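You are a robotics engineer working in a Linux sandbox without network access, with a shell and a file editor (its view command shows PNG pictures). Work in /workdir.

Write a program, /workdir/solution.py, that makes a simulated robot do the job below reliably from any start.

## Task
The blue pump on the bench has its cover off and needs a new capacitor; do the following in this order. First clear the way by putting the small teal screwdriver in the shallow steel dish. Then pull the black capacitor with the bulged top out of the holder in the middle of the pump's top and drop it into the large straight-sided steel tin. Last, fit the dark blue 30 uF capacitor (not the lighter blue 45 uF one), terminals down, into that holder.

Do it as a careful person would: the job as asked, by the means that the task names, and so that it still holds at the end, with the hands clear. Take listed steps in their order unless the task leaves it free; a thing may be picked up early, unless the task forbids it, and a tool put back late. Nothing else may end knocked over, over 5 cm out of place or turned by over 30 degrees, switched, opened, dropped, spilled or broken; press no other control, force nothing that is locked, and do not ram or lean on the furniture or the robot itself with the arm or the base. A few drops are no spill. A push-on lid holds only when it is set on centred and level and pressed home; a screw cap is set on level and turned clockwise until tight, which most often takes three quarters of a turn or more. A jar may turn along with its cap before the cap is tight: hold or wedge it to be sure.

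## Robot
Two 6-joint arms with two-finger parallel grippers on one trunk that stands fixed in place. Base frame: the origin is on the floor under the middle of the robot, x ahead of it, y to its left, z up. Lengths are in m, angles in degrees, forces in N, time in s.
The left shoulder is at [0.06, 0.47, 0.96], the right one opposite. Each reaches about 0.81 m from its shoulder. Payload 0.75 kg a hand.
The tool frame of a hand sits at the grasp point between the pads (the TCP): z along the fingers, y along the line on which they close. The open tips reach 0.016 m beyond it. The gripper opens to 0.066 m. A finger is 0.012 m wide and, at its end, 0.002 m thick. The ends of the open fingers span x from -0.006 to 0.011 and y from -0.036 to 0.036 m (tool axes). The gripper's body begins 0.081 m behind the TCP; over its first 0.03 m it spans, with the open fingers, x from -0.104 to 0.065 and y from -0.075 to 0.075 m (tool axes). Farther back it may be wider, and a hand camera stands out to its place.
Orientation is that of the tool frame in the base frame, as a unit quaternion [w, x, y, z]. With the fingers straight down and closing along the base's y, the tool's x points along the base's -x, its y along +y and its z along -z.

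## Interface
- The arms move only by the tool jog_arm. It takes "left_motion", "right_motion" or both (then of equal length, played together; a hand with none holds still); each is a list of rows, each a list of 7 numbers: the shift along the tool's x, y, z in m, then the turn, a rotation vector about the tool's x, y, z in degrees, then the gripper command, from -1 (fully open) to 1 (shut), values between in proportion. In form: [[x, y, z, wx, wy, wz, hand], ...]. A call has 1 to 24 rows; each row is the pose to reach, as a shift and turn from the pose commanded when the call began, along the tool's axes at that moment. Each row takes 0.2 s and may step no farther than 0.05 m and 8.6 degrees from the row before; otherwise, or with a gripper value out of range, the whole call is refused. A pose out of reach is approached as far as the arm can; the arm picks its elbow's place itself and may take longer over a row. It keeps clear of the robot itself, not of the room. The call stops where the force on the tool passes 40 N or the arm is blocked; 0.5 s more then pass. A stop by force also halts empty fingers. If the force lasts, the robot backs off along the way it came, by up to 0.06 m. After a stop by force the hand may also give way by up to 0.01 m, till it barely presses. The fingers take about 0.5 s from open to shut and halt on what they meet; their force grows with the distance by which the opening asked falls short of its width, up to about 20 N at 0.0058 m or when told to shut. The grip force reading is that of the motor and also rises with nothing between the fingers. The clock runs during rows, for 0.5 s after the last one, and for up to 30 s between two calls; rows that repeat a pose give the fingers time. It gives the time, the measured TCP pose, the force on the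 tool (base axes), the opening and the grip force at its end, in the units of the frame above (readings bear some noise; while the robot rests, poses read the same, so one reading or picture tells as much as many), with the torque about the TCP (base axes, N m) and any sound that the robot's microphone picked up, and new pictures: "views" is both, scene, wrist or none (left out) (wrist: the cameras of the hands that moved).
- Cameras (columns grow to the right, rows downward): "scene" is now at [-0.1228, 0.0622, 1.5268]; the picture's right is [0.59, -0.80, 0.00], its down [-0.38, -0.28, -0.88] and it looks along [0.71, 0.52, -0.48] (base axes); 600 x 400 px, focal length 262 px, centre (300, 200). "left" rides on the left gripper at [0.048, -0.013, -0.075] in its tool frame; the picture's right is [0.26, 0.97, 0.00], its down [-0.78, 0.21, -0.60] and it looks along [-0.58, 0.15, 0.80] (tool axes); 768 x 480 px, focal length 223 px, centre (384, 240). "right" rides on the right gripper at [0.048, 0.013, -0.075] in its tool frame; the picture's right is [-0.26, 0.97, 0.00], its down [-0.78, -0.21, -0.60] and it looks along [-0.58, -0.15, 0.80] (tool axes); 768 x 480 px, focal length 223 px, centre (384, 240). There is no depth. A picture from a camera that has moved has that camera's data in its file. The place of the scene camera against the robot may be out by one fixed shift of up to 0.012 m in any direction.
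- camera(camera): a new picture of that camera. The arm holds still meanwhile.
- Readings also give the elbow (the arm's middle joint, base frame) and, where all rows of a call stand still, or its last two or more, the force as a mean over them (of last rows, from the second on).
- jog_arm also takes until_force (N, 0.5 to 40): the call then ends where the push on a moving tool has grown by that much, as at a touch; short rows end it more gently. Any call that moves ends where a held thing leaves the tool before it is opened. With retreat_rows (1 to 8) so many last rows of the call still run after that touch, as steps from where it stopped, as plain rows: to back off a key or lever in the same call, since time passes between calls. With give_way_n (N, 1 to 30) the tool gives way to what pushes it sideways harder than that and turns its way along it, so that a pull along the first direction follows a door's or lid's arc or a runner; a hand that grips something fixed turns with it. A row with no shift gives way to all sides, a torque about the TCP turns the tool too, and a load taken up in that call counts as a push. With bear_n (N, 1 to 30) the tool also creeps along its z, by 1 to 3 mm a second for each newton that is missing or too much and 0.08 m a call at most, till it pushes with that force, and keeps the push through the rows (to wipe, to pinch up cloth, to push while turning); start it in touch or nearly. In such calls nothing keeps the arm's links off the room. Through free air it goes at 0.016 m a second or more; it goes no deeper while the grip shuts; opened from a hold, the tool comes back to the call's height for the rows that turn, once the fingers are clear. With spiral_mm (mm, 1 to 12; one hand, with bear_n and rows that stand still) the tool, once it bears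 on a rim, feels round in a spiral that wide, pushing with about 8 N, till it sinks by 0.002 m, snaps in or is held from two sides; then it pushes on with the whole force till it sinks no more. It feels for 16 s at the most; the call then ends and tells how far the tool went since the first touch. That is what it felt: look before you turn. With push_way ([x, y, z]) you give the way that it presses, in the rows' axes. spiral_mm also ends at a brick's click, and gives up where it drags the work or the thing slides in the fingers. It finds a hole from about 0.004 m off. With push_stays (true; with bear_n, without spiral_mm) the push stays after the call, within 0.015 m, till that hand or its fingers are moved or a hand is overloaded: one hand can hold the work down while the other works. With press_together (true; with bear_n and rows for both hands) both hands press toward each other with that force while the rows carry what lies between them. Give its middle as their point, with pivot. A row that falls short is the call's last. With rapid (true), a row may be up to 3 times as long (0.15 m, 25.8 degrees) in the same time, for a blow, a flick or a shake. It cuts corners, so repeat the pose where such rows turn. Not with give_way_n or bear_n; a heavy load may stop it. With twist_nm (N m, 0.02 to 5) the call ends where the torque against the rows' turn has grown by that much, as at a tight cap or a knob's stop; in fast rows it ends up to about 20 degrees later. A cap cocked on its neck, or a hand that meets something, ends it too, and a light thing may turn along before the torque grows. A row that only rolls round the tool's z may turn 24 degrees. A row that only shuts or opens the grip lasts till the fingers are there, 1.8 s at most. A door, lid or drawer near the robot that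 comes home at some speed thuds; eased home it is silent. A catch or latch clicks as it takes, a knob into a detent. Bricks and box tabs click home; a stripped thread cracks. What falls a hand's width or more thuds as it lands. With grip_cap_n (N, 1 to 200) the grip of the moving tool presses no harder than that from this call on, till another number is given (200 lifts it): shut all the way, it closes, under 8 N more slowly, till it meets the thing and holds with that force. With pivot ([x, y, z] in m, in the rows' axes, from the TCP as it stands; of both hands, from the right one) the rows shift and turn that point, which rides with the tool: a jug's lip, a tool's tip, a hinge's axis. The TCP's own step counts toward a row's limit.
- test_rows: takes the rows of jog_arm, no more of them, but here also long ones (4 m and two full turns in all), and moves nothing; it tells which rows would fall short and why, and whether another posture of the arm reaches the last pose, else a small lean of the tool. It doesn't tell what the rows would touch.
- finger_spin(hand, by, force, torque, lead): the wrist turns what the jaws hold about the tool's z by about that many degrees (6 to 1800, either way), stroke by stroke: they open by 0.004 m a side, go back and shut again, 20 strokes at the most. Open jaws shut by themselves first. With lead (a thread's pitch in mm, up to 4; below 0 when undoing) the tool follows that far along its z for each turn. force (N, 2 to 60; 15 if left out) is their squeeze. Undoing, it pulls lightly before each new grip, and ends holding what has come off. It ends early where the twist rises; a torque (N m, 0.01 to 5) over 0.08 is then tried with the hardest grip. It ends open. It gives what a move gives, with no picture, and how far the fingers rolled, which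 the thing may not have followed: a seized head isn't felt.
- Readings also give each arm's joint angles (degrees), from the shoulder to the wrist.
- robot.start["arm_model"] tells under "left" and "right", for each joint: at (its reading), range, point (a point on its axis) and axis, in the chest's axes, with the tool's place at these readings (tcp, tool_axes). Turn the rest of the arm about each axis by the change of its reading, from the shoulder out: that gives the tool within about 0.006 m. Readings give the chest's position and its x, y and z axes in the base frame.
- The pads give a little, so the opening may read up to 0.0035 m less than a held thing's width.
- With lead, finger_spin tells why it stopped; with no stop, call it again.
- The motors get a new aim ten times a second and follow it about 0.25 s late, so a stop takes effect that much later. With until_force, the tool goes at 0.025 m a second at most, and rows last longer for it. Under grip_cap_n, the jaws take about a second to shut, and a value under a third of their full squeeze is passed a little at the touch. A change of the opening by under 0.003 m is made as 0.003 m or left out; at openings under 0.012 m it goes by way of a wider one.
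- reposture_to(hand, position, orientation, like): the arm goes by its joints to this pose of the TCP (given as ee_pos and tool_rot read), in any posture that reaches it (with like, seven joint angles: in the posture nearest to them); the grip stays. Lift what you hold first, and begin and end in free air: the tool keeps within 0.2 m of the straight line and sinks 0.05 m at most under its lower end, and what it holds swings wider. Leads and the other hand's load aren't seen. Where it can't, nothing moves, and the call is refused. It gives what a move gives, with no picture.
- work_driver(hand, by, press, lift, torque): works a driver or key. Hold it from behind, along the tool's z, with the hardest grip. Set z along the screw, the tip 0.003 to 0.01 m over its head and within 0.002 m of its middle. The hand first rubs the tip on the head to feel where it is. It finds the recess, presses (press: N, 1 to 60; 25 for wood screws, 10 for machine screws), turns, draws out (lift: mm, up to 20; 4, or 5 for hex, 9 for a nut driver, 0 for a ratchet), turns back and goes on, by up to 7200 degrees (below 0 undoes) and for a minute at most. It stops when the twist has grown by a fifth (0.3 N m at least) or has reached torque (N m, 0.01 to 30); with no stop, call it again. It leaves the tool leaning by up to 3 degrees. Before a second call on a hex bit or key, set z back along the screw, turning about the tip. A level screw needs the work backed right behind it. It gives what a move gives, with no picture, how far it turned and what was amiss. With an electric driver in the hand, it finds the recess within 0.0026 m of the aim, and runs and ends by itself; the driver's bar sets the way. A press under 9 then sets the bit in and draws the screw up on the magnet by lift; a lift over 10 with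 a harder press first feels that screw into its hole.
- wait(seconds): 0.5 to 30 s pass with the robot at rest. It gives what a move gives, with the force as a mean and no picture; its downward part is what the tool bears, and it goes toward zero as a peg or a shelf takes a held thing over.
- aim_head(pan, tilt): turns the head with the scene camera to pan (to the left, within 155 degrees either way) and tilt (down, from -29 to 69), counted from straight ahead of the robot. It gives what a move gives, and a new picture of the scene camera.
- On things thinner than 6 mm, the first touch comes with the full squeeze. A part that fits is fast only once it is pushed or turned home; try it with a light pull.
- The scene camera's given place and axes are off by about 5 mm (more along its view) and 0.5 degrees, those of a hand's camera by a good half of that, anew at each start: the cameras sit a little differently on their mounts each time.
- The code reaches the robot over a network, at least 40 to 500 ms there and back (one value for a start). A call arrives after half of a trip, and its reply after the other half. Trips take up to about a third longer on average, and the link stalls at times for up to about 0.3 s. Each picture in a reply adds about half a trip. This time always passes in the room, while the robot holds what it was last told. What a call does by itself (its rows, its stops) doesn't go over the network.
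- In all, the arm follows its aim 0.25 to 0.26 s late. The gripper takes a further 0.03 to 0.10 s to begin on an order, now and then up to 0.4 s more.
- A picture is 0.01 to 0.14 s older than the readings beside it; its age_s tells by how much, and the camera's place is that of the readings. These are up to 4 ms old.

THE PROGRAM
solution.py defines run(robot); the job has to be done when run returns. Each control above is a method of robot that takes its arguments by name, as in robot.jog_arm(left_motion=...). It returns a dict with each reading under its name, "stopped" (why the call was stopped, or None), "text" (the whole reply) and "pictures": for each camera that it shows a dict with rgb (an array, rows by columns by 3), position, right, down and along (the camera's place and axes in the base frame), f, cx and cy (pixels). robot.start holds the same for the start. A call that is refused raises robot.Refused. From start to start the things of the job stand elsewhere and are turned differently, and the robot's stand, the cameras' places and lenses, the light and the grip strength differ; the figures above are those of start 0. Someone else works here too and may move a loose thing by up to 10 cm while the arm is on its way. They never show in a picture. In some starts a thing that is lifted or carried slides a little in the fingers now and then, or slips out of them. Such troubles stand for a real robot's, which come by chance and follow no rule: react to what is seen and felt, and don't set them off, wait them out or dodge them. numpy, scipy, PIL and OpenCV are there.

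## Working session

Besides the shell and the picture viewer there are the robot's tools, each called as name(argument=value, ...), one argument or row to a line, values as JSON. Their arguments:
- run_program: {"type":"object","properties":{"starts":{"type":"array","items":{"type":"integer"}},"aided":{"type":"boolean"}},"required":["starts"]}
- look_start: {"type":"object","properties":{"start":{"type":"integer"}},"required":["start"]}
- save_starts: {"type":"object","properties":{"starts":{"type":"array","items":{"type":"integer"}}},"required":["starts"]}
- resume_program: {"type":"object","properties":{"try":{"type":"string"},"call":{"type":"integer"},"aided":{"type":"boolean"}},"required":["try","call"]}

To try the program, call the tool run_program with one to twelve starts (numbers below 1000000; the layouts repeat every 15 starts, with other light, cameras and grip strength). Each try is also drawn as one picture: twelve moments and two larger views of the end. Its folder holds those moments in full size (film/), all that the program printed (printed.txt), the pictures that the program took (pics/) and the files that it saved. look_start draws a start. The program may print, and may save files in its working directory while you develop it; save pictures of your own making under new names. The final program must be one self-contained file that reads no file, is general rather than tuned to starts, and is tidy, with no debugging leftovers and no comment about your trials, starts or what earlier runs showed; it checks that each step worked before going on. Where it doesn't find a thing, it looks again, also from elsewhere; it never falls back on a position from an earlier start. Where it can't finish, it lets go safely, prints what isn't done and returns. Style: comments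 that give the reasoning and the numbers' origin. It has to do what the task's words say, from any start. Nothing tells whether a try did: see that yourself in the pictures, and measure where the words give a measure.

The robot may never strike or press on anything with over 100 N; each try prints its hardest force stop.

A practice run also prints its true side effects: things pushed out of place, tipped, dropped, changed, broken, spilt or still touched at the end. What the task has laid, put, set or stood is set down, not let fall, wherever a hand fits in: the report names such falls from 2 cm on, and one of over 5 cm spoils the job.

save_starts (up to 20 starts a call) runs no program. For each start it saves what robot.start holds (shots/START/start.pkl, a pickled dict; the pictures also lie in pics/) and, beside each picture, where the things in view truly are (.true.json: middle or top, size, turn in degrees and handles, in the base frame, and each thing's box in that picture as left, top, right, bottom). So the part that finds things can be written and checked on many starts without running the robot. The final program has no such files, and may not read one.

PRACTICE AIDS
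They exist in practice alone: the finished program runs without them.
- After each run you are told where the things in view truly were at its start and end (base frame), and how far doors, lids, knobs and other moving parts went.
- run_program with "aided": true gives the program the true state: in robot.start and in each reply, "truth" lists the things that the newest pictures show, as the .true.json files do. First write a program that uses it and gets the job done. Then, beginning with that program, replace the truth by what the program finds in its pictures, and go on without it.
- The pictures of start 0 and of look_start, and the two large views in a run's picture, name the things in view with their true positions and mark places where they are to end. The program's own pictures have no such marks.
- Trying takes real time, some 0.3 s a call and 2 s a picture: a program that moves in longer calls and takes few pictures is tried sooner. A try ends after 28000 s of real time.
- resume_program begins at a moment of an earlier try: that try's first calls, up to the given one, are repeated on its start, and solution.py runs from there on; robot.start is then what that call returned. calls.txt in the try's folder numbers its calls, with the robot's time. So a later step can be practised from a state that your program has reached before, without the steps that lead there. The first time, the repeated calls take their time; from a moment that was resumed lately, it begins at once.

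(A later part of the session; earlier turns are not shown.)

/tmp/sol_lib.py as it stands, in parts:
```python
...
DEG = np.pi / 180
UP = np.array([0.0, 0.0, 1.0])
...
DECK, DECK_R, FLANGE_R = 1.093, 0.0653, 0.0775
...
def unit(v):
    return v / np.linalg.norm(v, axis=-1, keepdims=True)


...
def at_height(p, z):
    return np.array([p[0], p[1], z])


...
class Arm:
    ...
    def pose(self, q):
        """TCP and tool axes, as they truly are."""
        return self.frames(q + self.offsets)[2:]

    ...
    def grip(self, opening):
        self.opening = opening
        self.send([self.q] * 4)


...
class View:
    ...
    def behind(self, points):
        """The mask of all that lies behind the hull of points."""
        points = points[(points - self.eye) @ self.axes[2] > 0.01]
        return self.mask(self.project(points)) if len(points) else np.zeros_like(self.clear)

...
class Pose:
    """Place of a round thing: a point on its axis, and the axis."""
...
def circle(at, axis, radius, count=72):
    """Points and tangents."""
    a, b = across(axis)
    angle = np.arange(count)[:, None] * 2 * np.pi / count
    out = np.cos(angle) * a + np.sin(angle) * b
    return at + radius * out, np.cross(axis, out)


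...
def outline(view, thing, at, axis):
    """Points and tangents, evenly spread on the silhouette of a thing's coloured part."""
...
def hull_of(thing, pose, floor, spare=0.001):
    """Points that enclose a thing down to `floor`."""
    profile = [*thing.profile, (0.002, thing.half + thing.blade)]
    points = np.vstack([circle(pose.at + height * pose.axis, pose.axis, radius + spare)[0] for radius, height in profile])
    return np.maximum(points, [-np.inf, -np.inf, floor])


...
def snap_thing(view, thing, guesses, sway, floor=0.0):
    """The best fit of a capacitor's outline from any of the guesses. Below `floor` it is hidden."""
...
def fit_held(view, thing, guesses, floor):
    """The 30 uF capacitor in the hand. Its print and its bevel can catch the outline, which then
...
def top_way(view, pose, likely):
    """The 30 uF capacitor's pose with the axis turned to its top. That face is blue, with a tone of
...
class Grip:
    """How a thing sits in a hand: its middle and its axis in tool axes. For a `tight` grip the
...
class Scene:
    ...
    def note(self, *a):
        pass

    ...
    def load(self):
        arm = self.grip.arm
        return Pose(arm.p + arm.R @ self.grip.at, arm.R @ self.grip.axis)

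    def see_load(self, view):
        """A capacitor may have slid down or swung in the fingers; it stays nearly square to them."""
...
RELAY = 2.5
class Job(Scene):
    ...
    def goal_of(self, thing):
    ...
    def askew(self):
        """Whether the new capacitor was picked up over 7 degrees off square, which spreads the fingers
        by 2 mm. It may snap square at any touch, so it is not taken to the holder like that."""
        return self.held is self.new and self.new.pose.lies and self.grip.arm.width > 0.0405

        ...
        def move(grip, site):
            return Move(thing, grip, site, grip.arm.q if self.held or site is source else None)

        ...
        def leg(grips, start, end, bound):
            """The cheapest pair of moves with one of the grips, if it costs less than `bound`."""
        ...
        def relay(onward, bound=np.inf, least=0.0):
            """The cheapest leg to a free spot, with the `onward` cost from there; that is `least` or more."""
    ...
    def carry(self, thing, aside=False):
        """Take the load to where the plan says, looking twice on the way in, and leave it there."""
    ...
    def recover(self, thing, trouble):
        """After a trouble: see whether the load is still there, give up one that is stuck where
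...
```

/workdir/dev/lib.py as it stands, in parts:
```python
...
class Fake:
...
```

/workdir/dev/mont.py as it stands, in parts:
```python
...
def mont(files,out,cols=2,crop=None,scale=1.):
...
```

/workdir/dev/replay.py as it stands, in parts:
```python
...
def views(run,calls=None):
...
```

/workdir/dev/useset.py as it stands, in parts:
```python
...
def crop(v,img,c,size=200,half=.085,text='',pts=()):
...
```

```bash
cd /workdir && sed -n 351,700p parts/70_job.py; cat dev/t64.py; cat dev/mkf.sh
```

```text
    def missing(self):
        return (["pump"] * (self.yaw is None) + [v.name for v in self.vessels if v.at is None]
                + [thing.name for thing in self.things if thing.pose is None])

    def survey(self):
        """Find all that has no known place. Small and black things are left to the hands' cameras."""
        if self.deck is None:
            self.seek_pump()
        for view in self.lookouts():
            with_pump = False
            if view.arm and view.eye[2] > DECK + 0.05:
                with suppress(Trouble):
                    self.see_deck(view)
                    with_pump = True
            if with_pump and self.yaw is None:
                self.yaw = pump_yaw(view, self.deck)
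            for vessel in self.vessels:
                if vessel.at is None:
                    pose = self.vote_vessel(view, vessel, vessel.far_rings, self.deck, 0.6, (-0.01, 0, 0.01))
                    self.note("survey", vessel.name, pose)
                    vessel.at = at_height(pose.at, vessel.top) if pose.fit > 0.38 else None
            for thing in self.things:
                if thing.pose is None and view.arm:
                    thing.pose = self.spot(view, thing, self.deck if thing.last is None else thing.last, 0.7, with_pump)
                elif thing.pose is None and thing is self.new:
                    thing.pose = self.spot_resting(view, thing, self.deck, 0.55, [BENCH])
            if not self.missing():
                return
        for item in (*self.vessels, *self.things):
            item.doubts.clear()
        raise Trouble("the search did not find the " + " and the ".join(self.missing()), grave=True)

    # -- planning

    def varied(self, site):
        site.ways[:, -1] += self.variety * self.random.random(len(site.ways))
        return site

    def site_of(self, thing, pose):
        """Where a thing is taken from. Closing fingers turn the thin handle square, but a thick
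        capacitor only by some 10 degrees."""
        spot, vessel = pose.at - thing.height(pose.axis) * UP, self.vessel_under(pose.at)
        if not pose.lies:
            ways = upright([180 * pose.fallen])
        elif thing.blade:
            ways = lying([bearing(pose.axis)], np.arange(-40, 41, 5), banks=(0, -15, 15))
        else:
            ways = lying([bearing(pose.axis)], np.arange(-32, 33, 8), banks=np.arange(-36, 37, 12), ease=12)
        rim = vessel.top + 0.025 if vessel else DECK + 0.012 if spot[2] > 1.0 else 0
        return self.varied(Site(spot, ways, max(rim - spot[2], 0.03), found=pose, give=0.006 * (pose.lies and not thing.blade)))

    def goal_of(self, thing):
        if thing is self.new:
            site = Site(self.deck - HOLDER_DEPTH * UP, upright(), HOLDER_DEPTH + 0.015, 50 * DEG, True)
        else:
            leans = (0, -15, 15, -45, 45, -90, 90, -135, 135, 180)
            ways = lying(YAWS, tilts=TILTS) if thing.blade else upright(leans, (0.015, 0.03, 0.05, 0.10))
            vessel = thing.vessel
            site = Site(at_height(vessel.at, vessel.floor), ways, vessel.top + 0.025 - vessel.floor, 110 * DEG, True)
        return self.varied(site)

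    def askew(self):
        """Whether the new capacitor was picked up over 7 degrees off square, which spreads the fingers
        by 2 mm. It may snap square at any touch, so it is not taken to the holder like that."""
        return self.held is self.new and self.new.pose.lies and self.grip.arm.width > 0.0405

    def rests(self, thing):
        """Free places on the bench, each as a site to put a thing and one to take it again. They
        lie among the job's things, where there is sure to be bench."""
        room = self.room(without=thing)
        axes = list(level(np.arange(8) * 45 * DEG)) * thing.pose.fallen + [UP] * (not thing.blade and not self.askew())
        for at in level_grid(at_height(self.deck - 0.15 * room.side, BENCH), 0.36, 0.03).reshape(-1, 3):
            if (room.on_bench(at, 0.085) and at @ room.back < self.deck @ room.back + 0.04
                    and room.from_posts(at + 0.02 * UP) > 0.06 and all(apart(at, other) > 0.05 for other in self.taken)):
                for axis in axes:
                    ways = upright() if axis is UP else lying([bearing(axis)], tilts=TILTS)
                    yield Site(at, ways), self.site_of(thing, thing.resting(at, axis))

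    def plan(self, thing, aside=False):
        """The next grasp and where it is to lead: the goal if one grip serves both places, else a
        free spot on the bench from which one does, else one that at least suits the goal's hand or
        its hold. With `aside`, any free spot will do."""
        free, full = self.room(without=thing), self.room()
        source = None if self.held else self.site_of(thing, thing.pose)

        @cache
        def move(grip, site):
            return Move(thing, grip, site, grip.arm.q if self.held or site is source else None)

        @cache
        def hand(arm, tight):
            return arm.hand(thing.opening(tight))

        def leg(grips, start, end, bound):
            """The cheapest pair of moves with one of the grips, if it costs less than `bound`."""
            def cost(grip):
                return sum(move(grip, site).cost for site in (start, end) if site)

            best = np.inf, None
            for grip in sorted(grips, key=cost):
                if start and cost(grip) < bound:
                    move(grip, start).fit(full if start is source else free, hand(grip.arm, grip.tight))
                if cost(grip) < bound:
                    blade = thing.spheres(grip.at, grip.axis)[5:] * [1, 1, 1, 0]
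                    move(grip, end).fit(free, np.vstack([hand(grip.arm, False), blade]))
                if cost(grip) < bound:
                    bound, best = cost(grip), (cost(grip), (start and move(grip, start), move(grip, end)))
            return best

        def relay(onward, bound=np.inf, least=0.0):
            """The cheapest leg to a free spot, with the `onward` cost from there; that is `least` or more."""
            best = None
            for rest, again in self.rests(thing):
                cost, pair = leg(first, source, rest, bound - least)
                cost += onward(again, bound - cost) if pair else 0
                if cost < bound:
                    bound, best = cost, pair
            return best

        grips = [grip for arm in self.arms for grip in grips_for(thing, arm)]
        first = [self.grip] if self.held else [grip for grip in grips if np.isfinite(move(grip, source).cost)]
        if aside:
            cost, chosen = 0, relay(lambda again, bound: 0)
        else:
            goal = self.goal_of(thing)
            cost, chosen = leg(first * (not self.askew()), source, goal, np.inf)
        if cost > RELAY:
            last = [grip for grip in grips if not grip.tight and np.isfinite(move(grip, goal).cost)]
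            least = min((move(grip, goal).cost for grip in last), default=np.inf)
            hands, holds = {grip.arm for grip in last}, {tuple(grip.at) for grip in last}
            handy = [grip for grip in grips if not grip.tight and (grip.arm in hands or tuple(grip.at) in holds)]
            chosen = (relay(lambda again, bound: leg(last, again, goal, bound)[0], cost - RELAY, least) or chosen
                      or relay(lambda again, bound: leg(handy, None, again, bound)[0]))
        if not chosen:
            if not self.held:
                self.doubt(thing)
            raise Trouble(f"no way is found to move the {thing.name}")
        take, put = chosen
        self.note("plan", cost, take and take.cost, put.cost, put.grip.arm.side, put.grip.pitch / DEG, put.grip.cost, "tight" * put.grip.tight, put.site.final, put.site.spot, put.drop, bearing(put.R[:, 2]) / DEG)
        return take, put

    # -- taking

    def fetch(self, thing):
        """Look from afar, plan anew, and look twice more on the way in; then grip and lift."""
        looked = None
        for _ in range(4):
            take = self.plan(thing)[0]
            arm, grip, R = take.grip.arm, take.grip, take.R
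            if arm is looked:
                break
            arm.opening = FULL_OPENING
            self.travel(arm, grip.tcp(thing.pose, R) + stand_off(R, FAR), R)
            self.see_thing(arm, thing, 0.14)
            looked = arm
        arm.opening = thing.opening()
        self.travel(arm, grip.tcp(thing.pose, R) + stand_off(R, NEAR), R)
        # Nearly shut fingers would hide the thing.
        for distance in (NEAR, 0.035 if grip.tight else 0.012):
            before = thing.pose
            arm.settle(grip.tcp(before, R) + stand_off(R, distance), R, 0.003)
            self.see_thing(arm, thing, 0.14)
            if apart(thing.pose.at, before.at) > 0.02 or thing.pose.axis @ before.axis < 0.9:
                raise Trouble(f"the {thing.name} has moved")
        p = grip.tcp(thing.pose, R)
        if grip.tight:
            arm.grip(thing.opening(tight=True))
            arm.settle(p + stand_off(R, 0.022), R)
        if arm.settle(p + 0.004 * UP, R, 0.002):
            arm.slide(p, R)
        arm.grip(0.0)
        # A capacitor that lies 30 degrees askew spreads the fingers by 12 mm more.
        spare = 0.002 + 0.05 * grip.width
        if not -spare < arm.width - grip.width < (0.012 if thing.pose.lies and not thing.blade else spare):
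            raise Trouble(f"the fingers have missed the {thing.name}")
        self.held, self.grip = thing, Grip(arm, grip.at + (p - arm.p) @ arm.R * [1, 0, 1], grip.axis)
        self.lift(thing, take.site)

    def lift(self, thing, site):
        """A capacitor that has slid down hangs by its very rim; it is set back to be taken anew."""
        arm, planned, start = self.arm, self.grip, self.arm.p
        arm.settle(start + 0.03 * UP, arm.R, 0.005)
        self.hand_view(arm)
        slid = (arm.R @ (planned.at - self.grip.at))[2]
        self.note("slid", slid * 1000)
        if slid > 0.01:
            arm.press(2, 2)
            self.let_go(thing)
            raise Trouble(f"the {thing.name} has slid in the fingers")
        arm.settle(start + (site.lift + slid) * UP, arm.R, 0.005)

    # -- putting

    def over(self, put, height):
        """The TCP that holds the load so high over its site, by what is known now."""
        site = self.goal_of(self.held) if put.site.final else put.site
        return site.tcp(self.held, self.grip, put.R) + height * UP

    def see_site(self, site):
        view = self.hand_view(self.arm)
        if site.final and self.held.vessel:
            self.see_vessel(view, self.held.vessel)
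        elif site.final:
            self.see_deck(view)
        elif not bare(view, site.spot):
            self.taken.append(site.spot)
            raise Trouble("the spot on the bench is not free")

    def carry(self, thing, aside=False):
        """Take the load to where the plan says, looking twice on the way in, and leave it there."""
        arm, put = self.grip.arm, self.plan(thing, aside)[1]
        self.travel(arm, self.over(put, put.site.lift + ABOVE), put.R)
        self.see_site(put.site)
        if put.site.final:
            put = self.plan(thing)[1]
        before = self.over(put, put.site.lift)
        self.travel(arm, before, put.R)
        self.see_site(put.site)
        if apart(self.over(put, 0), before) > 0.025:
            raise Trouble(f"the place for the {thing.name} has moved")
        if put.site.final and thing is self.new:
            self.insert(thing, bearing(put.R[:, 2]))
        else:
            arm.settle(self.over(put, put.site.lift), put.R, 0.004)
            arm.settle(self.over(put, put.drop or 0.012), put.R, 0.003)
            if not put.drop:
                arm.press(2.4, 2)
        thing.pose = self.load()
        self.let_go(thing)
        arm.opening = FULL_OPENING
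        arm.slide(arm.p + stand_off(arm.R, FAR - NEAR))
        self.see_thing(arm, thing, 0.14)

    def let_go(self, thing):
        """The fingers open only a little, as the holder or a vessel's wall may be near."""
        self.arm.grip(thing.opening() - 0.008)
        self.held, self.grip, thing.last = None, None, self.load().at
        self.arm.settle(self.arm.p + stand_off(self.arm.R, NEAR), self.arm.R, 0.008)

    def see_foot(self):
        """The load's foot against the holder's mouth, both taken from one picture."""
        self.see_deck(self.hand_view(self.arm))
        pose = self.load()
        foot = pose.at - self.held.half * pose.axis - self.deck
        self.note("foot", foot * 1000, pose.axis / DEG)
        return foot

    def thread(self, aim_at):
        """Lower the foot into the holder by sight. That leaves 1.7 mm all round, and the foot
        drifts as it sinks, so it has to start within 0.8 mm. False if the rim stops it."""
        stalls, foot = 0, self.see_foot()
        for _ in range(18):
            if foot[2] < -0.010:
                return True
            # The rim is met 3 mm under the deck.
            entering = foot[2] < -0.005 or apart(foot, aim_at) < (0.0008 if foot[2] > 0.001 else 0.0013)
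            height = foot[2] - 0.006 if entering else max(foot[2] - 0.004, 0.003)
            self.arm.nudge(self.grip.at - self.held.half * self.grip.axis, self.grip.axis,
                           self.deck + at_height(aim_at, height))
            before, foot = foot, self.see_foot()
            stalls += entering and before[2] - foot[2] < 0.002
            if stalls == 2:
                break
        return False

    def insert(self, thing, yaw):
        """Should the rim stop the foot, the pictures are a little off: it is aimed 1.5 mm to each side in turn."""
        arm = self.arm
        for aim_at in [np.zeros(3), *0.0015 * level(yaw + np.array([0, 180, 90, 270]) * DEG)]:
            for height in (0.016, 0.009):
                R = aim(yaw, self.grip.pitch) @ self.grip.roll
                arm.settle(self.deck + (thing.half + height) * UP - R @ self.grip.at, R, 0.002)
                self.see_foot()
            if self.thread(aim_at):
                # The holder is a loose sleeve, so a light push takes it to the bottom.
                for force in (3, 7):
                    arm.press(3.6, force)
                    if self.see_foot()[2] < 0.004 - HOLDER_DEPTH:
                        break
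                return
            arm.slide(arm.p + 0.018 * UP)
        raise Trouble("the capacitor does not go into the holder")

    # -- the steps

    def recover(self, thing, trouble):
        """After a trouble: see whether the load is still there, give up one that is stuck where
        it lay, and draw back into free air."""
        arm = self.arm
        if self.held and (self.grip.arm.shut or trouble.grave and np.linalg.norm(self.load().at - thing.pose.at) < 0.015):
            self.held, self.grip, thing.last = None, None, self.load().at
            if np.linalg.norm(thing.last - thing.pose.at) > 0.09:
                thing.pose = None
        with suppress(Trouble):
            if not self.held and not arm.opening:
                arm.grip(thing.opening())
            if arm.p[2] < DECK + 0.09:
                arm.slide(arm.p + (0.05 * UP if self.held else stand_off(arm.R, NEAR)))

    def deliver(self, thing):
        """One step of the job. It only counts as done once the thing is seen in its place."""
        self.variety, thing.doubts, troubles = 0.0, [], []
        for _ in range(16):
            try:
                if self.missing():
                    self.survey()
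                if not self.held and self.is_home(thing):
                    return True
                if not self.held:
                    self.fetch(thing)
                self.carry(thing)
            except Trouble as trouble:
                print(f"Trying again, as {trouble}.")
                self.note("trouble", trouble)
                self.recover(thing, trouble)
                troubles.append(trouble)
                self.variety = min(0.15 * len(troubles), 0.6)
            if sum(trouble.grave for trouble in troubles) > 2:
                break
        return not self.held and thing.pose is not None and self.is_home(thing)

    def finish(self):
        """Set down what is still held, and take both hands away from the work."""
        if self.held:
            with suppress(Trouble):
                self.carry(self.held, aside=True)
        for arm in self.arms:
            with suppress(Trouble):
                self.park(arm)


def run(robot):
    job = Job(robot)
    steps = [(job.driver, "put the screwdriver in the dish"), (job.old, "drop the bulged capacitor into the tin"),
             (job.new, "fit the 30 uF capacitor")]
    while steps and job.deliver(steps[0][0]):
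        steps.pop(0)
    job.finish()
    print("Not done: " + "; ".join(text for _, text in steps) + "." if steps else "All three steps are done.")
"""load fits of the new cap against the truth's tilt"""
from dev.replay import *
for run in sys.argv[1:]:
    run='runs/'+run; log=pickle.load(open(run+'/r_log.pkl','rb')); N={}
    for l in open(run+'/trace.txt'):
        w=l.replace('[',' ').replace(']',' ').split()
        if len(w)>2 and w[1]=='load': N[int(w[0])]=np.array(w[2:],float)
    job=Job(Fake(log[0][2])); job.held=job.new; job.new.pose=Pose(np.zeros(3),UP); out=[]; R=[]
    job.deck=np.array([t['centre'] for t in log[0][2]['truth'] if t['name']=='bulged capacitor'][0])
    job.note=lambda *a:R.append(a); job.grip=None
    for v in views(run,list(N)):
        t=[t for t in log[v.i][2]['truth'] if t['name']==CAP]
        if not t or np.linalg.norm(t[0]['centre']-v.arm.p)>.06: continue
        n=N[v.i]; job.grip=Grip(v.arm,n[1:4],unit(n[4:])); job.deck=at_height(job.load().at,DECK) if t[0]['centre'][2]>1 else job.deck
        job.see_load(v); d=np.arccos(min(1,job.grip.axis@unit(n[4:])))/DEG
        out.append('%d:%.2f'%(v.i,n[0])+('>%.2f(%.0f,t%d)'%(R[-1][1],d,t[0]['tilt']) if d>1 or abs(R[-1][1]-n[0])>.08 else ''))
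    print(run[5:],' '.join(out))
#!/bin/sh
# mkf.sh "[(thing,(lo,hi)),...]" seed
cd /workdir; cat parts/*.py dev/fault_tail.py > solution.py; echo "FAULTS=$1; SEED=${2:-0}" >> solution.py
```

```bash
cd /workdir && cat dev/t65.py; cat dev/replay.py; cat dev/ed.py; cat dev/tail.py; ls runs | tr '\n' ' ' | cut -c1-1500
```

```text
from dev.replay import *
from dev.useset import crop
ims=[]; im2=[]
for run,calls in (('026_start6',(118,128,138)),('027_start1',(152,)),('027_start3',(434,)),('028_start2',(133,149)),('026_start10',(95,))):
    run='runs/'+run; log=pickle.load(open(run+'/r_log.pkl','rb')); N={}
    for l in open(run+'/trace.txt'):
        w=l.replace('[',' ').replace(']',' ').split()
        if len(w)>2 and w[1]=='load': N[int(w[0])]=np.array(w[2:],float)
    job=Job(Fake(log[0][2])); th=job.held=job.new; job.new.pose=Pose(np.zeros(3),UP)
    for v in views(run,calls):
        n=N[v.i]; job.grip=Grip(v.arm,n[1:4],unit(n[4:])); a=job.load(); job.deck=at_height(a.at,DECK); clear=v.clear
        job.see_load(v); b=job.load(); print(run,v.i,fmt(n),fmt(job.grip.at),fmt(job.grip.axis))
        c=a.at-.02*UP
        ims.append(crop(v,v.rgb*(.5+.5*clear[...,None]),c,380,.05,run[5:]+' %d'%v.i,[(outline(v,th,a.at,a.axis)[0],(255,0,0)),(outline(v,th,b.at,b.axis)[0],(0,255,0))]))
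        im2.append(crop(v,v.navy*400+60,c,380,.05,str(v.i)))
mont(ims[:4]+im2[:4]+ims[4:]+im2[4:],'pics/m.png',cols=4)
"""Replays a recorded try against the current parts (calls must come in the same order)."""
import pickle,sys
from dev.lib import *
import sol_lib
from dev.rec import fmt
class End(BaseException): pass
class Replay:
    class Refused(Exception): pass
    def __init__(s,run,upto=None):
        s.log=pickle.load(open(run+'/r_log.pkl','rb')); s.start=s.log[0][2]; s.i=0; s.upto=upto or len(s.log)-1
    def __getattr__(s,n):
        def g(**kw):
            if n=='test_rows': return {}
            if s.i>=s.upto: raise End('end of log at %s'%n)
            s.i+=1
            if s.log[s.i][0]!=n: raise End('call %d: %s, recorded %s'%(s.i,n,s.log[s.i][0]))
            return s.log[s.i][2]
        return g
def replay(run,upto=None,quiet=False):
    r=Replay(run,upto); jobs=[]
    np.set_printoptions(precision=4,suppress=True,linewidth=220)
    init=Job.__init__
    def ini(self,*a): init(self,*a); jobs.append(self)
    Job.__init__=ini
    Scene.note=lambda self,*a: quiet or print(r.i,*map(fmt,a))
    try: sol_lib.run(r)
    except (End,Trouble) as e: print('ended',repr(e))
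    Job.__init__=init
    return jobs[0],r
def readings(run,side,first=0,last=10**6):
    np.set_printoptions(precision=4,suppress=True,linewidth=220)
    log=pickle.load(open(run+'/r_log.pkl','rb'))
    for i,(n,kw,o) in enumerate(log):
        if first<=i<=last and side+'_motion' in kw:
            rows=kw[side+'_motion']
            print(i,'%.1f'%o['t'],len(rows),np.round(np.array(rows[-1][:3])*1000,1),np.round(rows[-1][3:],1),'p',np.round(o[side+'_ee_pos'],4),'F',o[side+'_wrist_force'],'w',o[side+'_gripper_width'],o['stopped'] or '',{k:v for k,v in kw.items() if 'motion' not in k and k!='push_way'} or '')
def pics(run,calls,**kw):
    """Montage of the pictures returned by these calls (negative: counted among the pictures from the end)."""
    log=pickle.load(open(run+'/r_log.pkl','rb')); has=[i for i,l in enumerate(log) if l[2].get('pictures')]; ims=[]
    for c in calls:
        c=has[c] if c<0 else c
        a=np.array(list(log[c][2]['pictures'].values())[0]['rgb']).copy()
        x,y=(kw.get('crop') or (0,0))[:2]
        cv2.putText(a,str(c),(x+4,y+18),0,.6,(0,255,0),2); ims.append(a)
    mont(ims,'/workdir/pics/m.png',**kw)
def views(run,calls=None):
    log=pickle.load(open(run+'/r_log.pkl','rb')); arms={s:Arm(Fake(log[0][2]),s) for s in ('left','right')}; has=[i for i,l in enumerate(log) if l[0]=='camera' and l[1]['camera']!='scene']
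    calls=has if calls is None else [has[c] if c<0 else c for c in calls]
    for i,(n,kw,o) in enumerate(log):
        if 'left_ee_pos' in o: [a.read(o) for a in arms.values()]
        if i in calls and i in has:
            arm=arms[kw['camera']]; v=View(o['pictures'][arm.side],arm.blockers(),arm); v.arm=arm; v.i=i
            yield v
def sub(f,a,b):
    import glob
    f=glob.glob('/workdir/parts/%s*.py'%f)[0] if len(f)==2 else f
    s=open(f).read(); assert s.count(a)==1,(f,a,s.count(a)); open(f,'w').write(s.replace(a,b))


import sys, time
sys.path.insert(0,'/workdir')
from dev.rec import Rec, fmt
_run=run
def run(robot):
    robot=Rec(robot); f=open('trace.txt','w')
    def note(self,*a): print(len(robot.log)-1,*map(fmt,a),file=f,flush=True)
    Scene.note=note
    try: _run(robot)
    except Exception as e:
        import traceback; traceback.print_exc(file=f); print('CRASH',repr(e),[x.name for x in traceback.extract_tb(e.__traceback__)][2:])
    finally: robot.save(); print('cpu %.0f'%time.process_time(),file=f,flush=True)
002_start1 003_start1 004_start1 005_start3 006_start14 006_start2 006_start4 006_start5 007_start2 007_start5 008_start1 008_start14 008_start19 008_start30 008_start33 008_start38 008_start42 008_start51 009_start5 010_start5 010_start9 011_start5 012_start5 012_start7 012_start9 014_start2 014_start7 014_start9 015_start9 016_start7 016_start9 017_start1 017_start2 017_start6 017_start7 018_start6 019_start7 020_start0 020_start10 020_start12 020_start14 020_start3 020_start5 021_start0 021_start10 021_start11 021_start12 021_start13 021_start4 021_start8 021_start9 022_start10 022_start13 022_start14 022_start4 022_start8 022_start9 023_start1 023_start14 023_start4 023_start8 024_start0 024_start6 024_start7 024_start9 025_start10 025_start13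 025_start6 025_start7 026_start0 026_start1 026_start10 026_start12 026_start3 026_start6 027_start0 027_start1 027_start12 027_start3 027_start6 028_start0 028_start2 028_start4 028_start5 028_start8 028_start9 
```

```bash
cd /workdir && cat > dev/t66.py <<'EOF'
from dev.replay import *
from dev.useset import crop
ims=[]; im2=[]
for run,calls in (('027_start12',(147,155,167)),('028_start5',(65,)),('028_start8',(228,232)),('028_start0',(145,))):
    run='runs/'+run; log=pickle.load(open(run+'/r_log.pkl','rb')); N={}
    for l in open(run+'/trace.txt'):
        w=l.replace('[',' ').replace(']',' ').split()
        if len(w)>2 and w[1]=='load': N[int(w[0])]=np.array(w[2:],float)
    job=Job(Fake(log[0][2])); th=job.held=job.new; job.new.pose=Pose(np.zeros(3),UP)
    for v in views(run,[c for c in calls if c in N]):
        n=N[v.i]; job.grip=Grip(v.arm,n[1:4],unit(n[4:])); a=job.load(); job.deck=at_height(a.at,DECK) if a.at[2]>1 else np.zeros(3); clear=v.clear
        job.see_load(v); b=job.load(); print(run,v.i,fmt(n),fmt(job.grip.at),fmt(job.grip.axis), a.at[2]-th.half-DECK)
        c=a.at-.02*UP
        ims.append(crop(v,v.rgb*(.5+.5*clear[...,None]),c,380,.05,run[5:]+' %d'%v.i,[(outline(v,th,a.at,a.axis)[0],(255,0,0)),(outline(v,th,b.at,b.axis)[0],(0,255,0))]))
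mont(ims,'pics/m.png',cols=4)
EOF
python3 -m dev.t66
```

```text
runs/027_start12 147 [1.0000 -0.0247 0.0024 0.0217 0.7111 -0.0405 -0.7019] [-0.0248 0.0021 0.0214] [0.7162 -0.0318 -0.6971] 0.02423532379932558
runs/027_start12 167 [1.0000 -0.0241 0.0009 0.0227 0.6909 -0.0026 -0.7230] [-0.0251 0.0020 0.0208] [0.7288 -0.0323 -0.6840] -0.01177525398359558
runs/028_start5 65 [1.0000 -0.0365 0.0031 0.0439 0.6750 -0.0326 -0.7371] [-0.0355 0.0012 0.0451] [0.6452 0.0174 -0.7638] -0.31609073061377013
runs/028_start8 228 [1.0000 -0.0255 -0.0036 0.0198 0.8861 0.0648 -0.4590] [-0.0259 -0.0057 0.0174] [0.9121 0.1475 -0.3826] -0.011394192089380084
runs/028_start8 232 [1.0000 -0.0258 -0.0026 0.0212 0.8669 0.0174 -0.4981] [-0.0268 -0.0067 0.0169] [0.9232 0.1829 -0.3379] -0.04649939988357765
runs/028_start0 145 [0.9600 -0.0233 0.0027 0.0176 0.8624 -0.0158 -0.5060] [-0.0241 0.0048 0.0161] [0.8934 -0.0928 -0.4395] -0.03954309124633082
```

View /workdir/pics/m.png

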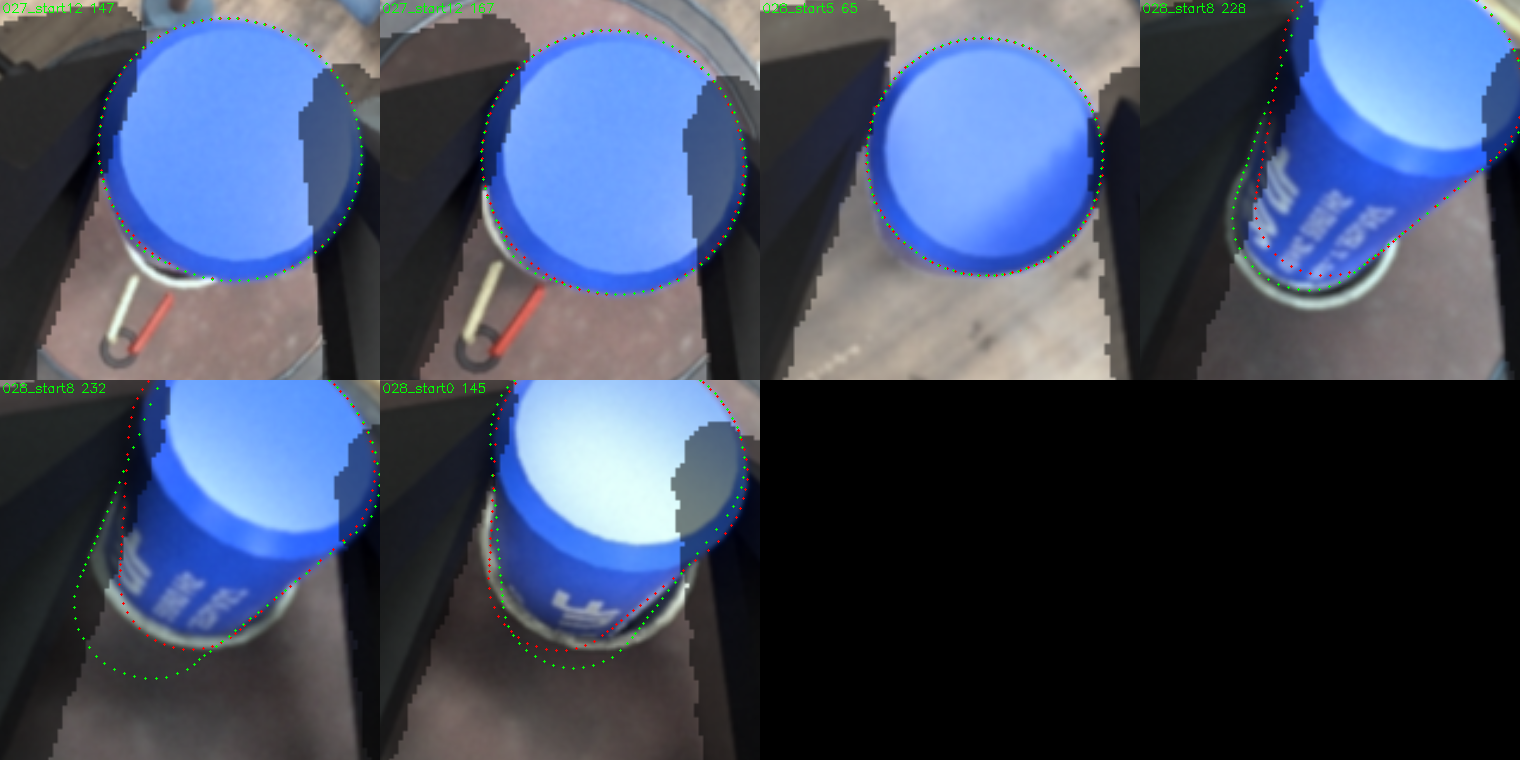

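```bash
cd /workdir && grep -n "def see_load" -A18 parts_v6/70_job.py | head -30
python3 - <<'EOF'
from dev.ed import sub
sub('50','''    leaves blue outside. So the free end is also tried swung by 8 degrees to all sides, and each
    hundredth more of blue inside counts like six hundredths more of the edges met."""
    def inside(pose):
        return view.behind(hull_of(thing, pose, floor, 0.0)) & view.clear

    blue = cv2.morphologyEx(np.clip(view.navy / 0.03 - 2, -1, 1), cv2.MORPH_CLOSE, np.ones((7, 7)))
    worth, poses = 6 * blue / max(inside(guesses[0]).sum(), 1), []
    for _ in range(3):
        poses += [snap_thing(view, thing, [guess], 2 * DEG, floor) for guess in guesses]
        best = max(poses, key=lambda pose: pose.fit + (worth * inside(pose)).sum())
        held, poses = (view.arm.p - best.at) @ best.axis, [best]
        guesses = [Pose(best.at - held * way, unit(best.axis + way)) for way in circle(0, best.axis, 0.14, 6)[0]]
    return top_way(view, best, best.axis)
''','''    leaves blue outside. So each hundredth more of blue inside counts like six hundredths more of
    the edges met, and the free end is also tried swung by 8 degrees to all sides. Seen along its
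    axis all of these look alike, so they have to be plainly better."""
    def inside(pose):
        return view.behind(hull_of(thing, pose, 0.0, 0.0)) & view.clear

    def merit(pose):
        return pose.fit + (worth * inside(pose)).sum()

    def best_from(guesses):
        return max((snap_thing(view, thing, [guess], 2 * DEG) for guess in guesses), key=merit)

    blue = cv2.morphologyEx(np.clip(view.navy / 0.03 - 2, -1, 1), cv2.MORPH_CLOSE, np.ones((7, 7)))
    worth = 6 * blue / max(inside(guesses[0]).sum(), 1)
    best = best_from(guesses)
    for _ in range(2):
        held = (view.arm.p - best.at) @ best.axis
        swung = best_from(Pose(best.at - held * way, unit(best.axis + way)) for way in circle(0, best.axis, 0.14, 6)[0])
        if merit(swung) < merit(best) + 0.04:
            break
        best = swung
    return top_way(view, best, best.axis)
''')
sub('50','def fit_held(view, thing, guesses, floor):','def fit_held(view, thing, guesses):')
sub('70','''            guesses = [Pose(pose.at - slide * UP, square) for slide in (0, 0.012, 0.025)]
            seen = (fit_held(view, thing, [pose, *guesses], floor) if thing is self.new
                    else snap_thing(view, thing, guesses, 2 * DEG, floor))
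''','''            guesses = [pose] * (thing is self.new) + [Pose(pose.at - slide * UP, square) for slide in (0, 0.012, 0.025)]
            seen = (fit_held(view, thing, guesses) if thing is self.new and pose.at[2] - thing.half > floor - 0.003
                    else snap_thing(view, thing, guesses, 2 * DEG, floor))
''')
EOF
python3 -m dev.t64 026_start6 026_start10 027_start1 027_start3 027_start12 028_start0 028_start2 028_start4 028_start5 028_start8
```

```text
109:    def see_load(self, view):
110-        """A capacitor may have slid down or swung in the fingers; it stays square to them."""
111-        thing, arm, pose = self.held, view.arm, self.load()
112-        if arm.shut:
113-            raise Trouble(f"the {thing.name} has slipped out")
114-        floor = DECK if apart(pose.at, self.deck) < 0.01 else 0
115-        if not thing.blade:
116-            square = arm.R @ unit(self.grip.axis * [1, 0, 1])
117-            guesses = [Pose(pose.at - slide * UP, square) for slide in (0, 0.012, 0.025)]
118-            seen = snap_thing(view, thing, guesses, 2 * DEG, floor)
119-            self.note("load", seen.fit, (seen.at - arm.p) @ arm.R, seen.axis @ arm.R)
120-            if seen.fit > 0.45:
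121-                seen = top_way(view, seen) if thing is self.new and thing.pose.lies else seen
122-                pose, self.grip = seen, Grip(arm, (seen.at - arm.p) @ arm.R, seen.axis @ arm.R)
123-        hide_thing(view, thing, pose, floor)
124-
125-    def see_deck(self, view):
126-        """Where a load hides the far half of the rings, their tilt is better known than seen."""
127-        sway, tilt_noise = (0.5 * DEG, 3 * DEG) if self.held and self.held.radius > 0.01 else (2 * DEG, 0.5 * DEG)
026_start6 111:0.84 118:0.71 120:0.83 124:0.82 127:0.78 128:0.79 130:0.83 132:0.78 134:0.80 136:0.74>0.68(2,t1) 138:0.93
026_start10 95:0.74 98:0.98 100:0.97 101:0.97 103:1.00 104:1.00 106:0.99 108:1.00 110:1.00 112:1.00 114:1.00
027_start1 97:0.89 106:0.94 108:0.94 132:0.93 137:0.93 139:0.91 143:0.88 145:0.89 146:0.90 148:0.84 150:0.80 152:0.80 154:0.76 156:0.91
027_start3 374:0.95 383:0.96 385:0.97 410:0.92 415:0.86 417:0.79 418:0.82 423:0.82 424:0.82 426:0.81 428:0.78 430:0.71 432:0.75 434:0.83
027_start12 141:0.81 147:1.00>1.00(2,t3) 149:1.00 152:1.00 158:1.00 159:1.00 161:1.00 163:1.00 165:1.00 167:1.00 169:1.00 171:1.00 173:1.00 175:1.00
028_start0 69:0.97 90:0.93 95:0.92 97:0.94 119:0.92 124:0.95 127:0.93 130:0.94 132:0.87 133:0.97 135:0.96 137:0.97 139:0.97 141:0.96 143:0.97 145:0.96
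028_start2 75:0.87 97:0.85 100:0.91 102:0.97 126:0.67>0.87(14,t90) 131:0.58>0.94(13,t14) 133:0.54>0.93(13,t15) 135:0.57>0.93(14,t15) 138:0.53>0.93(14,t15) 139:0.55>0.92(14,t15) 141:0.54>0.93(14,t15) 143:0.54>0.86(16,t16) 145:0.51>0.91(14,t16) 147:0.59>0.51(0,t16) 149:0.54>0.62(0,t16) 151:0.53>0.62(1,t15)
028_start4 64:0.96 84:1.00 88:0.98 90:1.00 110:0.86 118:0.90 120:0.90 123:0.93 126:0.93 127:0.94 129:0.96 131:0.96 133:0.94 135:0.96 137:0.93 139:1.00
028_start5 65:1.00>1.00(2,t1) 82:0.91 200:0.39>0.93(10,t90) 247:1.00 253:0.61>0.76(4,t8) 259:0.75 261:0.74
028_start8 66:0.92 89:0.89 91:0.77 94:0.91 96:0.90 137:0.75>0.99(10,t90) 141:0.82>1.00(10,t10) 143:0.77>1.00(10,t11) 145:0.76>1.00(10,t10) 147:0.75>1.00(10,t11) 148:0.76>1.00(10,t11) 150:0.77>1.00(10,t11) 152:0.76>1.00(10,t10) 154:0.76>0.87(2,t10) 156:0.76>0.98(0,t10) 158:0.76>0.98(0,t9) 161:0.78>1.00(10,t11) 163:0.77>1.00(10,t11) 164:0.74>1.00(10,t11) 166:0.79>1.00(10,t10) 168:0.77>1.00(10,t10) 170:0.79>1.00(10,t10) 172:0.80>0.95(0,t10) 174:0.79>0.95(0,t10) 176:0.77>0.98(0,t8) 179:0.75>1.00(9,t9) 181:0.77>1.00(9,t10) 182:0.76>1.00(9,t10) 184:0.78>1.00(9,t10) 186:0.81>1.00(9,t10) 190:0.72>0.98(10,t10) 193:0.83>1.00(9,t10) 195:0.78>1.00(9,t9) 197:0.75>1.00(8,t10) 198:0.75>1.00(9,t10) 200:0.77>1.00(9,t10) 202:0.77 204:0.74>1.00(9,t10) 206:0.80>0.95(1,t9) 211:0.74>1.00(9,t9) 213:1.00 214:1.00 216:1.00 218:1.00 220:1.00 222:0.98 224:1.00 226:1.00 228:1.00 230:1.00 232:1.00
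```

```bash
cd /workdir && python3 - <<'EOF'
from dev.ed import sub
sub('70','''        if aside:
            cost, chosen = 0, relay(lambda again, bound: 0)
        else:
            goal = self.goal_of(thing)
            cost, chosen = leg(first * (not self.askew()), source, goal, np.inf)
        if cost > RELAY:
            last = [grip for grip in grips if not grip.tight and np.isfinite(move(grip, goal).cost)]
            least = min((move(grip, goal).cost for grip in last), default=np.inf)
            hands, holds = {grip.arm for grip in last}, {tuple(grip.at) for grip in last}
            handy = [grip for grip in grips if not grip.tight and (grip.arm in hands or tuple(grip.at) in holds)]
            chosen = (relay(lambda again, bound: leg(last, again, goal, bound)[0], cost - RELAY, least) or chosen
                      or relay(lambda again, bound: leg(handy, None, again, bound)[0]))
        if not chosen:
''','''        if aside:
            chosen = relay(lambda again, bound: 0)
        else:
            goal = self.goal_of(thing)
            cost, chosen = leg(first * (not self.askew()), source, goal, np.inf)
            if cost > RELAY:
                last = [grip for grip in grips if not grip.tight and np.isfinite(move(grip, goal).cost)]
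                least = min((move(grip, goal).cost for grip in last), default=np.inf)
                chosen = relay(lambda again, bound: leg(last, again, goal, bound)[0], cost - RELAY, least) or chosen
            if not chosen:
                hands, holds = {grip.arm for grip in last}, {tuple(grip.at) for grip in last}
                handy = [grip for grip in grips if not grip.tight and (grip.arm in hands or tuple(grip.at) in holds)]
                # Putting it back where it was would lead nowhere.
                self.taken.append(thing.pose.at)
                chosen = relay(lambda again, bound: leg(handy, None, again, bound)[0])
        if not chosen:
''')
sub('70','''self.note("plan", cost, take''','''self.note("plan", 0 if aside else cost, take''')
sub('70','''        if self.held:
            with suppress(Trouble):
                self.carry(self.held, aside=True)
''','''        thing, self.taken = self.held, []
        for _ in range(4):
            try:
                if self.held:
                    self.carry(thing, aside=True)
            except Trouble as trouble:
                self.recover(thing, trouble)
''')
EOF
cat dev/sim.py | head -70; cat dev/mc.py; cat dev/lib.py
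```

```text
"""Kinematic stand-in: perfect arms, vision replaced by the truth. Tests planning on all layouts."""
import json,time,copy,sys
from dev.lib import *
import sol_lib
def truth(k): return {t['name']:t for t in json.load(open(f'/workdir/shots/{k}/pics/000_scene.true.json'))['things']}
class Sim:
    class Refused(Exception): pass
    def __init__(s,k): s.start=pickle.load(open(f'/workdir/shots/{k}/start.pkl','rb')); s.rows=0; s.gap=1
def setq(arm,q): arm.q=np.array(q); arm.read_p,arm.read_R=arm.p,arm.R=arm.frames(q)[2:]
def setup(k,seed=None):
    r=Sim(k); job=Job(r); T=truth(k); rng=np.random.default_rng(seed)
    def send(arm,goals,**o):
        if job.deck is not None and getattr(job,'cur',None):
            sh=arm.hand(arm.width); sh=sh[sh[:,2]<-.06]; room=job.room()
            for q in goals:
                g=room.clearances(arm.body(q,sh))[:len(sh)]
                if job.held: r.out=min(getattr(r,'out',9),(arm.pose(q)[0]-job.deck)@room.back)
                if g.min()<r.gap: r.gap=g.min(); r.part=sh[g.argmin(),:3]
        r.rows+=len(goals); setq(arm,goals[-1]); arm.width=arm.opening if arm.opening else 2*job.cur.radius-.0015
    Arm.send=send
    if 'bulged capacitor' in T: job.deck=at_height(T['bulged capacitor']['centre'],DECK); job.yaw=np.array((T['bulged capacitor']['yaw']-130)*DEG)
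    else: job.deck=np.array([.389,.841,DECK]); job.yaw=np.array(45*DEG)
    job.dish.at=at_height(T['nut dish']['centre'],DISH_TOP); job.tin.at=at_height(T['scrap tin']['centre'],TIN_TOP)
    job.old.pose=job.old.resting(job.deck-HOLDER_DEPTH*UP,UP); job.new.pose=job.new.resting(at_height(T[CAP]['centre'],BENCH),UP)
    job.driver.pose=Pose(job.deck+about_z(job.yaw)@[-.0235,-.049,.0068],-level(job.yaw))
    return job,r
def play(job,r):
    out=[]; t0=time.process_time()
    def see_thing(arm,thing,half):
        z=job.level_under(thing.pose.at); ax=thing.pose.axis
        if z==DECK and not thing.blade: thing.pose=thing.resting(job.deck-HOLDER_DEPTH*UP,UP)
        else: thing.pose=thing.resting(at_height(thing.pose.at,z),UP if ax[2]>.7 else unit(ax*[1,1,0]+1e-9))
    job.see_thing=see_thing
    for n in ('see_site','hand_view'): setattr(job,n,lambda *a:None)
    job.insert=lambda thing,yaw: job.arm.slide(job.arm.p-.059*UP)
    plan=job.plan; plans=[]
    def pl(thing,*a):
        o=plan(thing,*a)
        if not job.held: plans.append(o)
        return o
    job.plan=pl
    fetch=job.fetch
    def fe(thing):
        fetch(thing); take,put=plans[-1]
        d=lambda R:'%d/%d'%(bearing(R[:,2])/DEG,np.arcsin(-R[2,2])/DEG*(1 if R[2,0]>0 else -1))
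        out.append('%s %s %s>%s %.1f+%.1f%s'%(thing.name[:3],take.grip.arm.side[0],d(take.R),d(put.R),take.cost,put.cost,' d%d'%(put.drop*1e3) if put.site.final else ' via %s'%put.site.spot[:2]))
    job.fetch=fe
    def rec(thing,t): raise KeyError(t)
    job.recover=rec
    try:
        job.head_view=lambda *a:None; g=job.lookouts(); next(g); next(g)
        for t in job.things: job.cur=t; r.gap=1; job.deliver(t); out[-1]+=' g%d%s'%(r.gap*1e3,np.round(r.part*100).astype(int) if r.gap<.025 else '')
        for a in job.arms: job.park(a)
    except (Trouble,KeyError) as e: out.append('!!! '+str(e))
    return ' | '.join(out)+' out %.2f rows %d cpu %.0f'%(getattr(r,'out',9),r.rows,time.process_time()-t0)
if __name__=='__main__':
  for k in map(int,sys.argv[1:]) if sys.argv[1:] else range(15):
    print(k,play(*setup(k)),flush=True)
"""Random resting poses: is there a plan?  mc.py what n layouts..."""
from dev.sim import *
what,n=sys.argv[1],int(sys.argv[2]); rng=np.random.default_rng(1)
def sample(job):
    th={'d':job.driver,'o':job.old,'n':job.new}[what[0]]
    if th is not job.driver: job.driver.pose=job.driver.resting(at_height(job.dish.at,DISH_FLOOR),level(np.array(0.)))
    if th is job.new: job.old.pose=job.old.resting(at_height(job.tin.at,TIN_FLOOR),UP)
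    room=job.room(without=th)
    while True:
        ax=level(np.array(rng.uniform(-np.pi,np.pi)))
        if what[1]=='d': at=job.deck+np.r_[rng.uniform(-.07,.07,2),0]; ok=apart(at+.008*ax*bool(th.blade),job.deck)<.07
        elif what[1]=='s': at=at_height(job.dish.at,DISH_FLOOR)+np.r_[rng.uniform(-.06,.06,2),0]; ok=job.vessel_under(at) is job.dish
        else: at=at_height(job.deck+about_z(job.yaw)@[rng.uniform(-.2,.1),rng.uniform(-.4,.15),0],BENCH); ok=job.vessel_under(at) is None and apart(at,job.deck)>.09
        p=th.resting(at,ax); sp=th.spheres(p.at,p.axis)
        g=(room.from_posts(sp[:,:3]+.0005*UP)-sp[:,3]).min()
        if ok and g>-.0001: th.pose=p; return th,(room.from_posts(sp[:,:3]+.012*UP)-sp[:,3]).min()
tot=bad=0
for k in map(int,sys.argv[3:]):
    for i in range(n):
        job,r=setup(k); th,g=sample(job); p=th.pose; t=time.process_time(); loc=about_z(-job.yaw)@(p.at-job.deck); head='%d uv %s hd %d gap %d'%(k,np.round(loc[:2]*1000).astype(int),(bearing(p.axis)-job.yaw+np.pi)%(2*np.pi)/DEG-180,g*1e3)
        tot+=1
        try:
            take,put=job.plan(th); g=take.grip
            if os.environ.get('V'): print(head,g.arm.side[0],'hold %.3f'%(-(g.at-[.002,0,.012])@g.axis),'tight'*g.tight,'pitch %d'%(np.arcsin(-take.R[2,2])/DEG),'%.1f+%.1f'%(take.cost,put.cost),'' if put.site.final else 'relay','%.0fs'%(time.process_time()-t),flush=True)
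        except Trouble: bad+=1; print(head,'NONE %.0fs'%(time.process_time()-t),flush=True)
print(bad,'of',tot)
import glob,sys,types
sys.path.insert(0,'/workdir')
src=''.join(open(f).read() for f in sorted(glob.glob('/workdir/parts/*.py')))
import os
open('/tmp/sl%d'%os.getpid(),'w').write(src); os.replace('/tmp/sl%d'%os.getpid(),'/tmp/sol_lib.py')
sys.path.insert(0,'/tmp')
from sol_lib import *
from dev.data import *
from dev.mont import mont
np.set_printoptions(precision=2,suppress=True,linewidth=200)
class Fake:
    def __init__(s,start): s.start=start
def hand_view(d,opening=.066,grow=.002):
    a=Arm(Fake(d['start']),d['side']); sh=a.hand_shape(opening)[14:]
    sh=a.hand_shape(opening); sh=sh[sh[:,2]>-.07]
    return View(d['pic'],np.c_[d['p']+sh[:,:3]@d['R'].T,sh[:,3]+grow])
def draw(v,pts,col=(0,255,0),img=None,s=1):
    img=cv2.resize(np.clip(v.rgb,0,255).astype(np.uint8),None,fx=s,fy=s,interpolation=cv2.INTER_CUBIC) if img is None else img
    for x,y in v.project(np.reshape(pts,(-1,3)))*s:
        if abs(x)<1e4 and abs(y)<1e4: cv2.circle(img,(int(x),int(y)),1,col,-1)
    return img
```

```bash
cd /workdir && (python3 -m dev.sim 0 1 2 3 4 5 6 7 > /tmp/s1.txt 2>&1 & python3 -m dev.sim 8 9 10 11 12 13 14 > /tmp/s2.txt 2>&1; wait); cat /tmp/s1.txt /tmp/s2.txt | cut -c1-260
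```

```text
0 scr l 60/49>102/59 1.6+0.3 d0 g33 | bul l 72/40>-84/40 0.6+0.8 d30 g33 | 30  l 102/35>72/35 0.8+0.2 d0 g26 out -0.13 rows 284 cpu 4
1 scr l 0/29>-47/49 3.3+1.2 d0 g24[ 0 -3 -7] | bul l -24/35>42/35 0.7+0.1 via [0.37 0.13] | bul r 36/44>-66/44 0.8+0.8 d30 g27 | 30  r 78/35>36/35 0.9+0.2 via [0.37 0.16] | 30  l 42/31>-59/31 0.7+0.4 d0 g22[ 0 -3 -7] out -0.15 rows 601 cpu 27
2 scr l 9/42>6/52 1.5+0.5 d0 g29 | bul l -24/31>-54/31 0.7+1.4 d50 g22[ 0 -4 -7] | 30  r 66/35>90/35 0.9+0.2 via [ 0.52 -0.01] | 30  l -6/35>-59/35 0.8+0.3 d0 g22[ -8   0 -12] out -0.13 rows 419 cpu 9
3 scr l 0/29>-42/49 3.3+1.2 d0 g24[ 0 -3 -7] | bul l -24/35>42/35 0.7+0.1 via [0.37 0.13] | bul r 36/44>-59/44 0.8+0.8 d30 g27 | 30  r 72/35>36/35 1.1+0.2 via [0.37 0.16] | 30  l 42/31>-59/31 0.7+0.4 d0 g20[ -8   0 -12] out -0.15 rows 595 cpu 35
4 scr l 9/49>29/59 1.2+0.3 d0 g33 | bul l 24/35>-66/35 0.7+1.2 d30 g27 | 30  l 29/35>-59/35 1.6+0.3 d0 g20[ -8   0 -12] out -0.12 rows 366 cpu 3
5 scr l 60/49>108/59 1.6+0.3 d0 g33 | bul l 72/40>90/40 0.6+0.8 d30 g33 | 30  l 0/44>72/44 1.5+0.3 d0 g22[ -2  -6 -10] out -0.15 rows 315 cpu 5
6 scr l 9/46>-18/56 1.5+0.4 d0 g31 | bul l -12/40>-48/40 0.6+0.9 d30 g30 | 30  l 12/31>-59/31 2.7+0.4 d0 g8[ -8   0 -12] out -0.15 rows 288 cpu 4
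7 scr l 49/58>96/67 0.9+0.4 d0 g37 | bul l 96/40>-78/40 0.7+0.8 d30 g31 | 30  l 78/40>18/40 0.9+0.2 d0 g24[ -8   0 -12] out -0.13 rows 284 cpu 3
8 scr l 60/49>78/59 1.6+0.4 d0 g33 | bul l 72/40>-90/40 0.6+0.8 d30 g33 | 30  l 84/35>72/35 0.8+0.2 d0 g26 out -0.16 rows 280 cpu 5
9 scr l 4/58>-78/67 1.0+0.4 d0 g37 | bul l -6/44>-78/44 0.7+0.8 d30 g35 | 30  l -18/44>-59/44 1.0+0.3 d0 g23[ -8   0 -12] out -0.14 rows 234 cpu 3
10 scr l 55/53>83/63 1.1+0.4 d0 g35 | bul l 59/40>66/40 0.6+0.8 d30 g30 | 30  l 36/44>24/44 1.1+0.3 d0 g22[ -8   0 -12] out -0.11 rows 307 cpu 4
11 scr l 49/58>90/67 0.9+0.4 d0 g37 | bul l 96/40>72/40 0.7+0.8 d30 g31 | 30  l 90/40>18/40 0.9+0.2 d0 g25 out -0.16 rows 274 cpu 5
12 scr l 9/42>-29/52 1.5+0.5 d0 g29 | bul l -18/40>36/40 0.6+0.1 via [0.37 0.11] | bul r 90/44>-54/44 0.8+0.8 d30 g30 | 30  l -6/44>-54/44 1.2+0.4 d0 g22[ -2  -6 -10] out -0.15 rows 425 cpu 10
13 scr l 55/49>90/59 1.2+0.3 d0 g33 | bul l 66/40>-72/40 0.6+0.8 d30 g31 | 30  l 0/48>66/48 1.2+0.5 d0 g32 out -0.10 rows 265 cpu 4
14 scr r 14/33>-47/53 2.8+1.1 d0 g23[ 0 -3 -7] | bul r 36/15>-59/31 3.4+1.3 d30 g3[ -2   2 -10] | 30  r 96/20>36/20 3.2+2.9 d0 g4[ -8   0 -12] out -0.12 rows 409 cpu 15
```

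```bash
cd /workdir && (timeout 560 python3 -m dev.mc nb 5 0 1 2 3 4 5 6 7 8 9 10 11 > /tmp/s1.txt 2>&1 & timeout 560 python3 -m dev.mc ob 5 0 1 2 3 4 5 6 7 8 9 10 11 > /tmp/s2.txt 2>&1; wait); cat /tmp/s1.txt /tmp/s2.txt | cut -c1-200
```

```text
4 uv [  91 -243] hd -2 gap 116 NONE 3s
4 uv [  91 -243] hd -2 gap 84 NONE 2s
```

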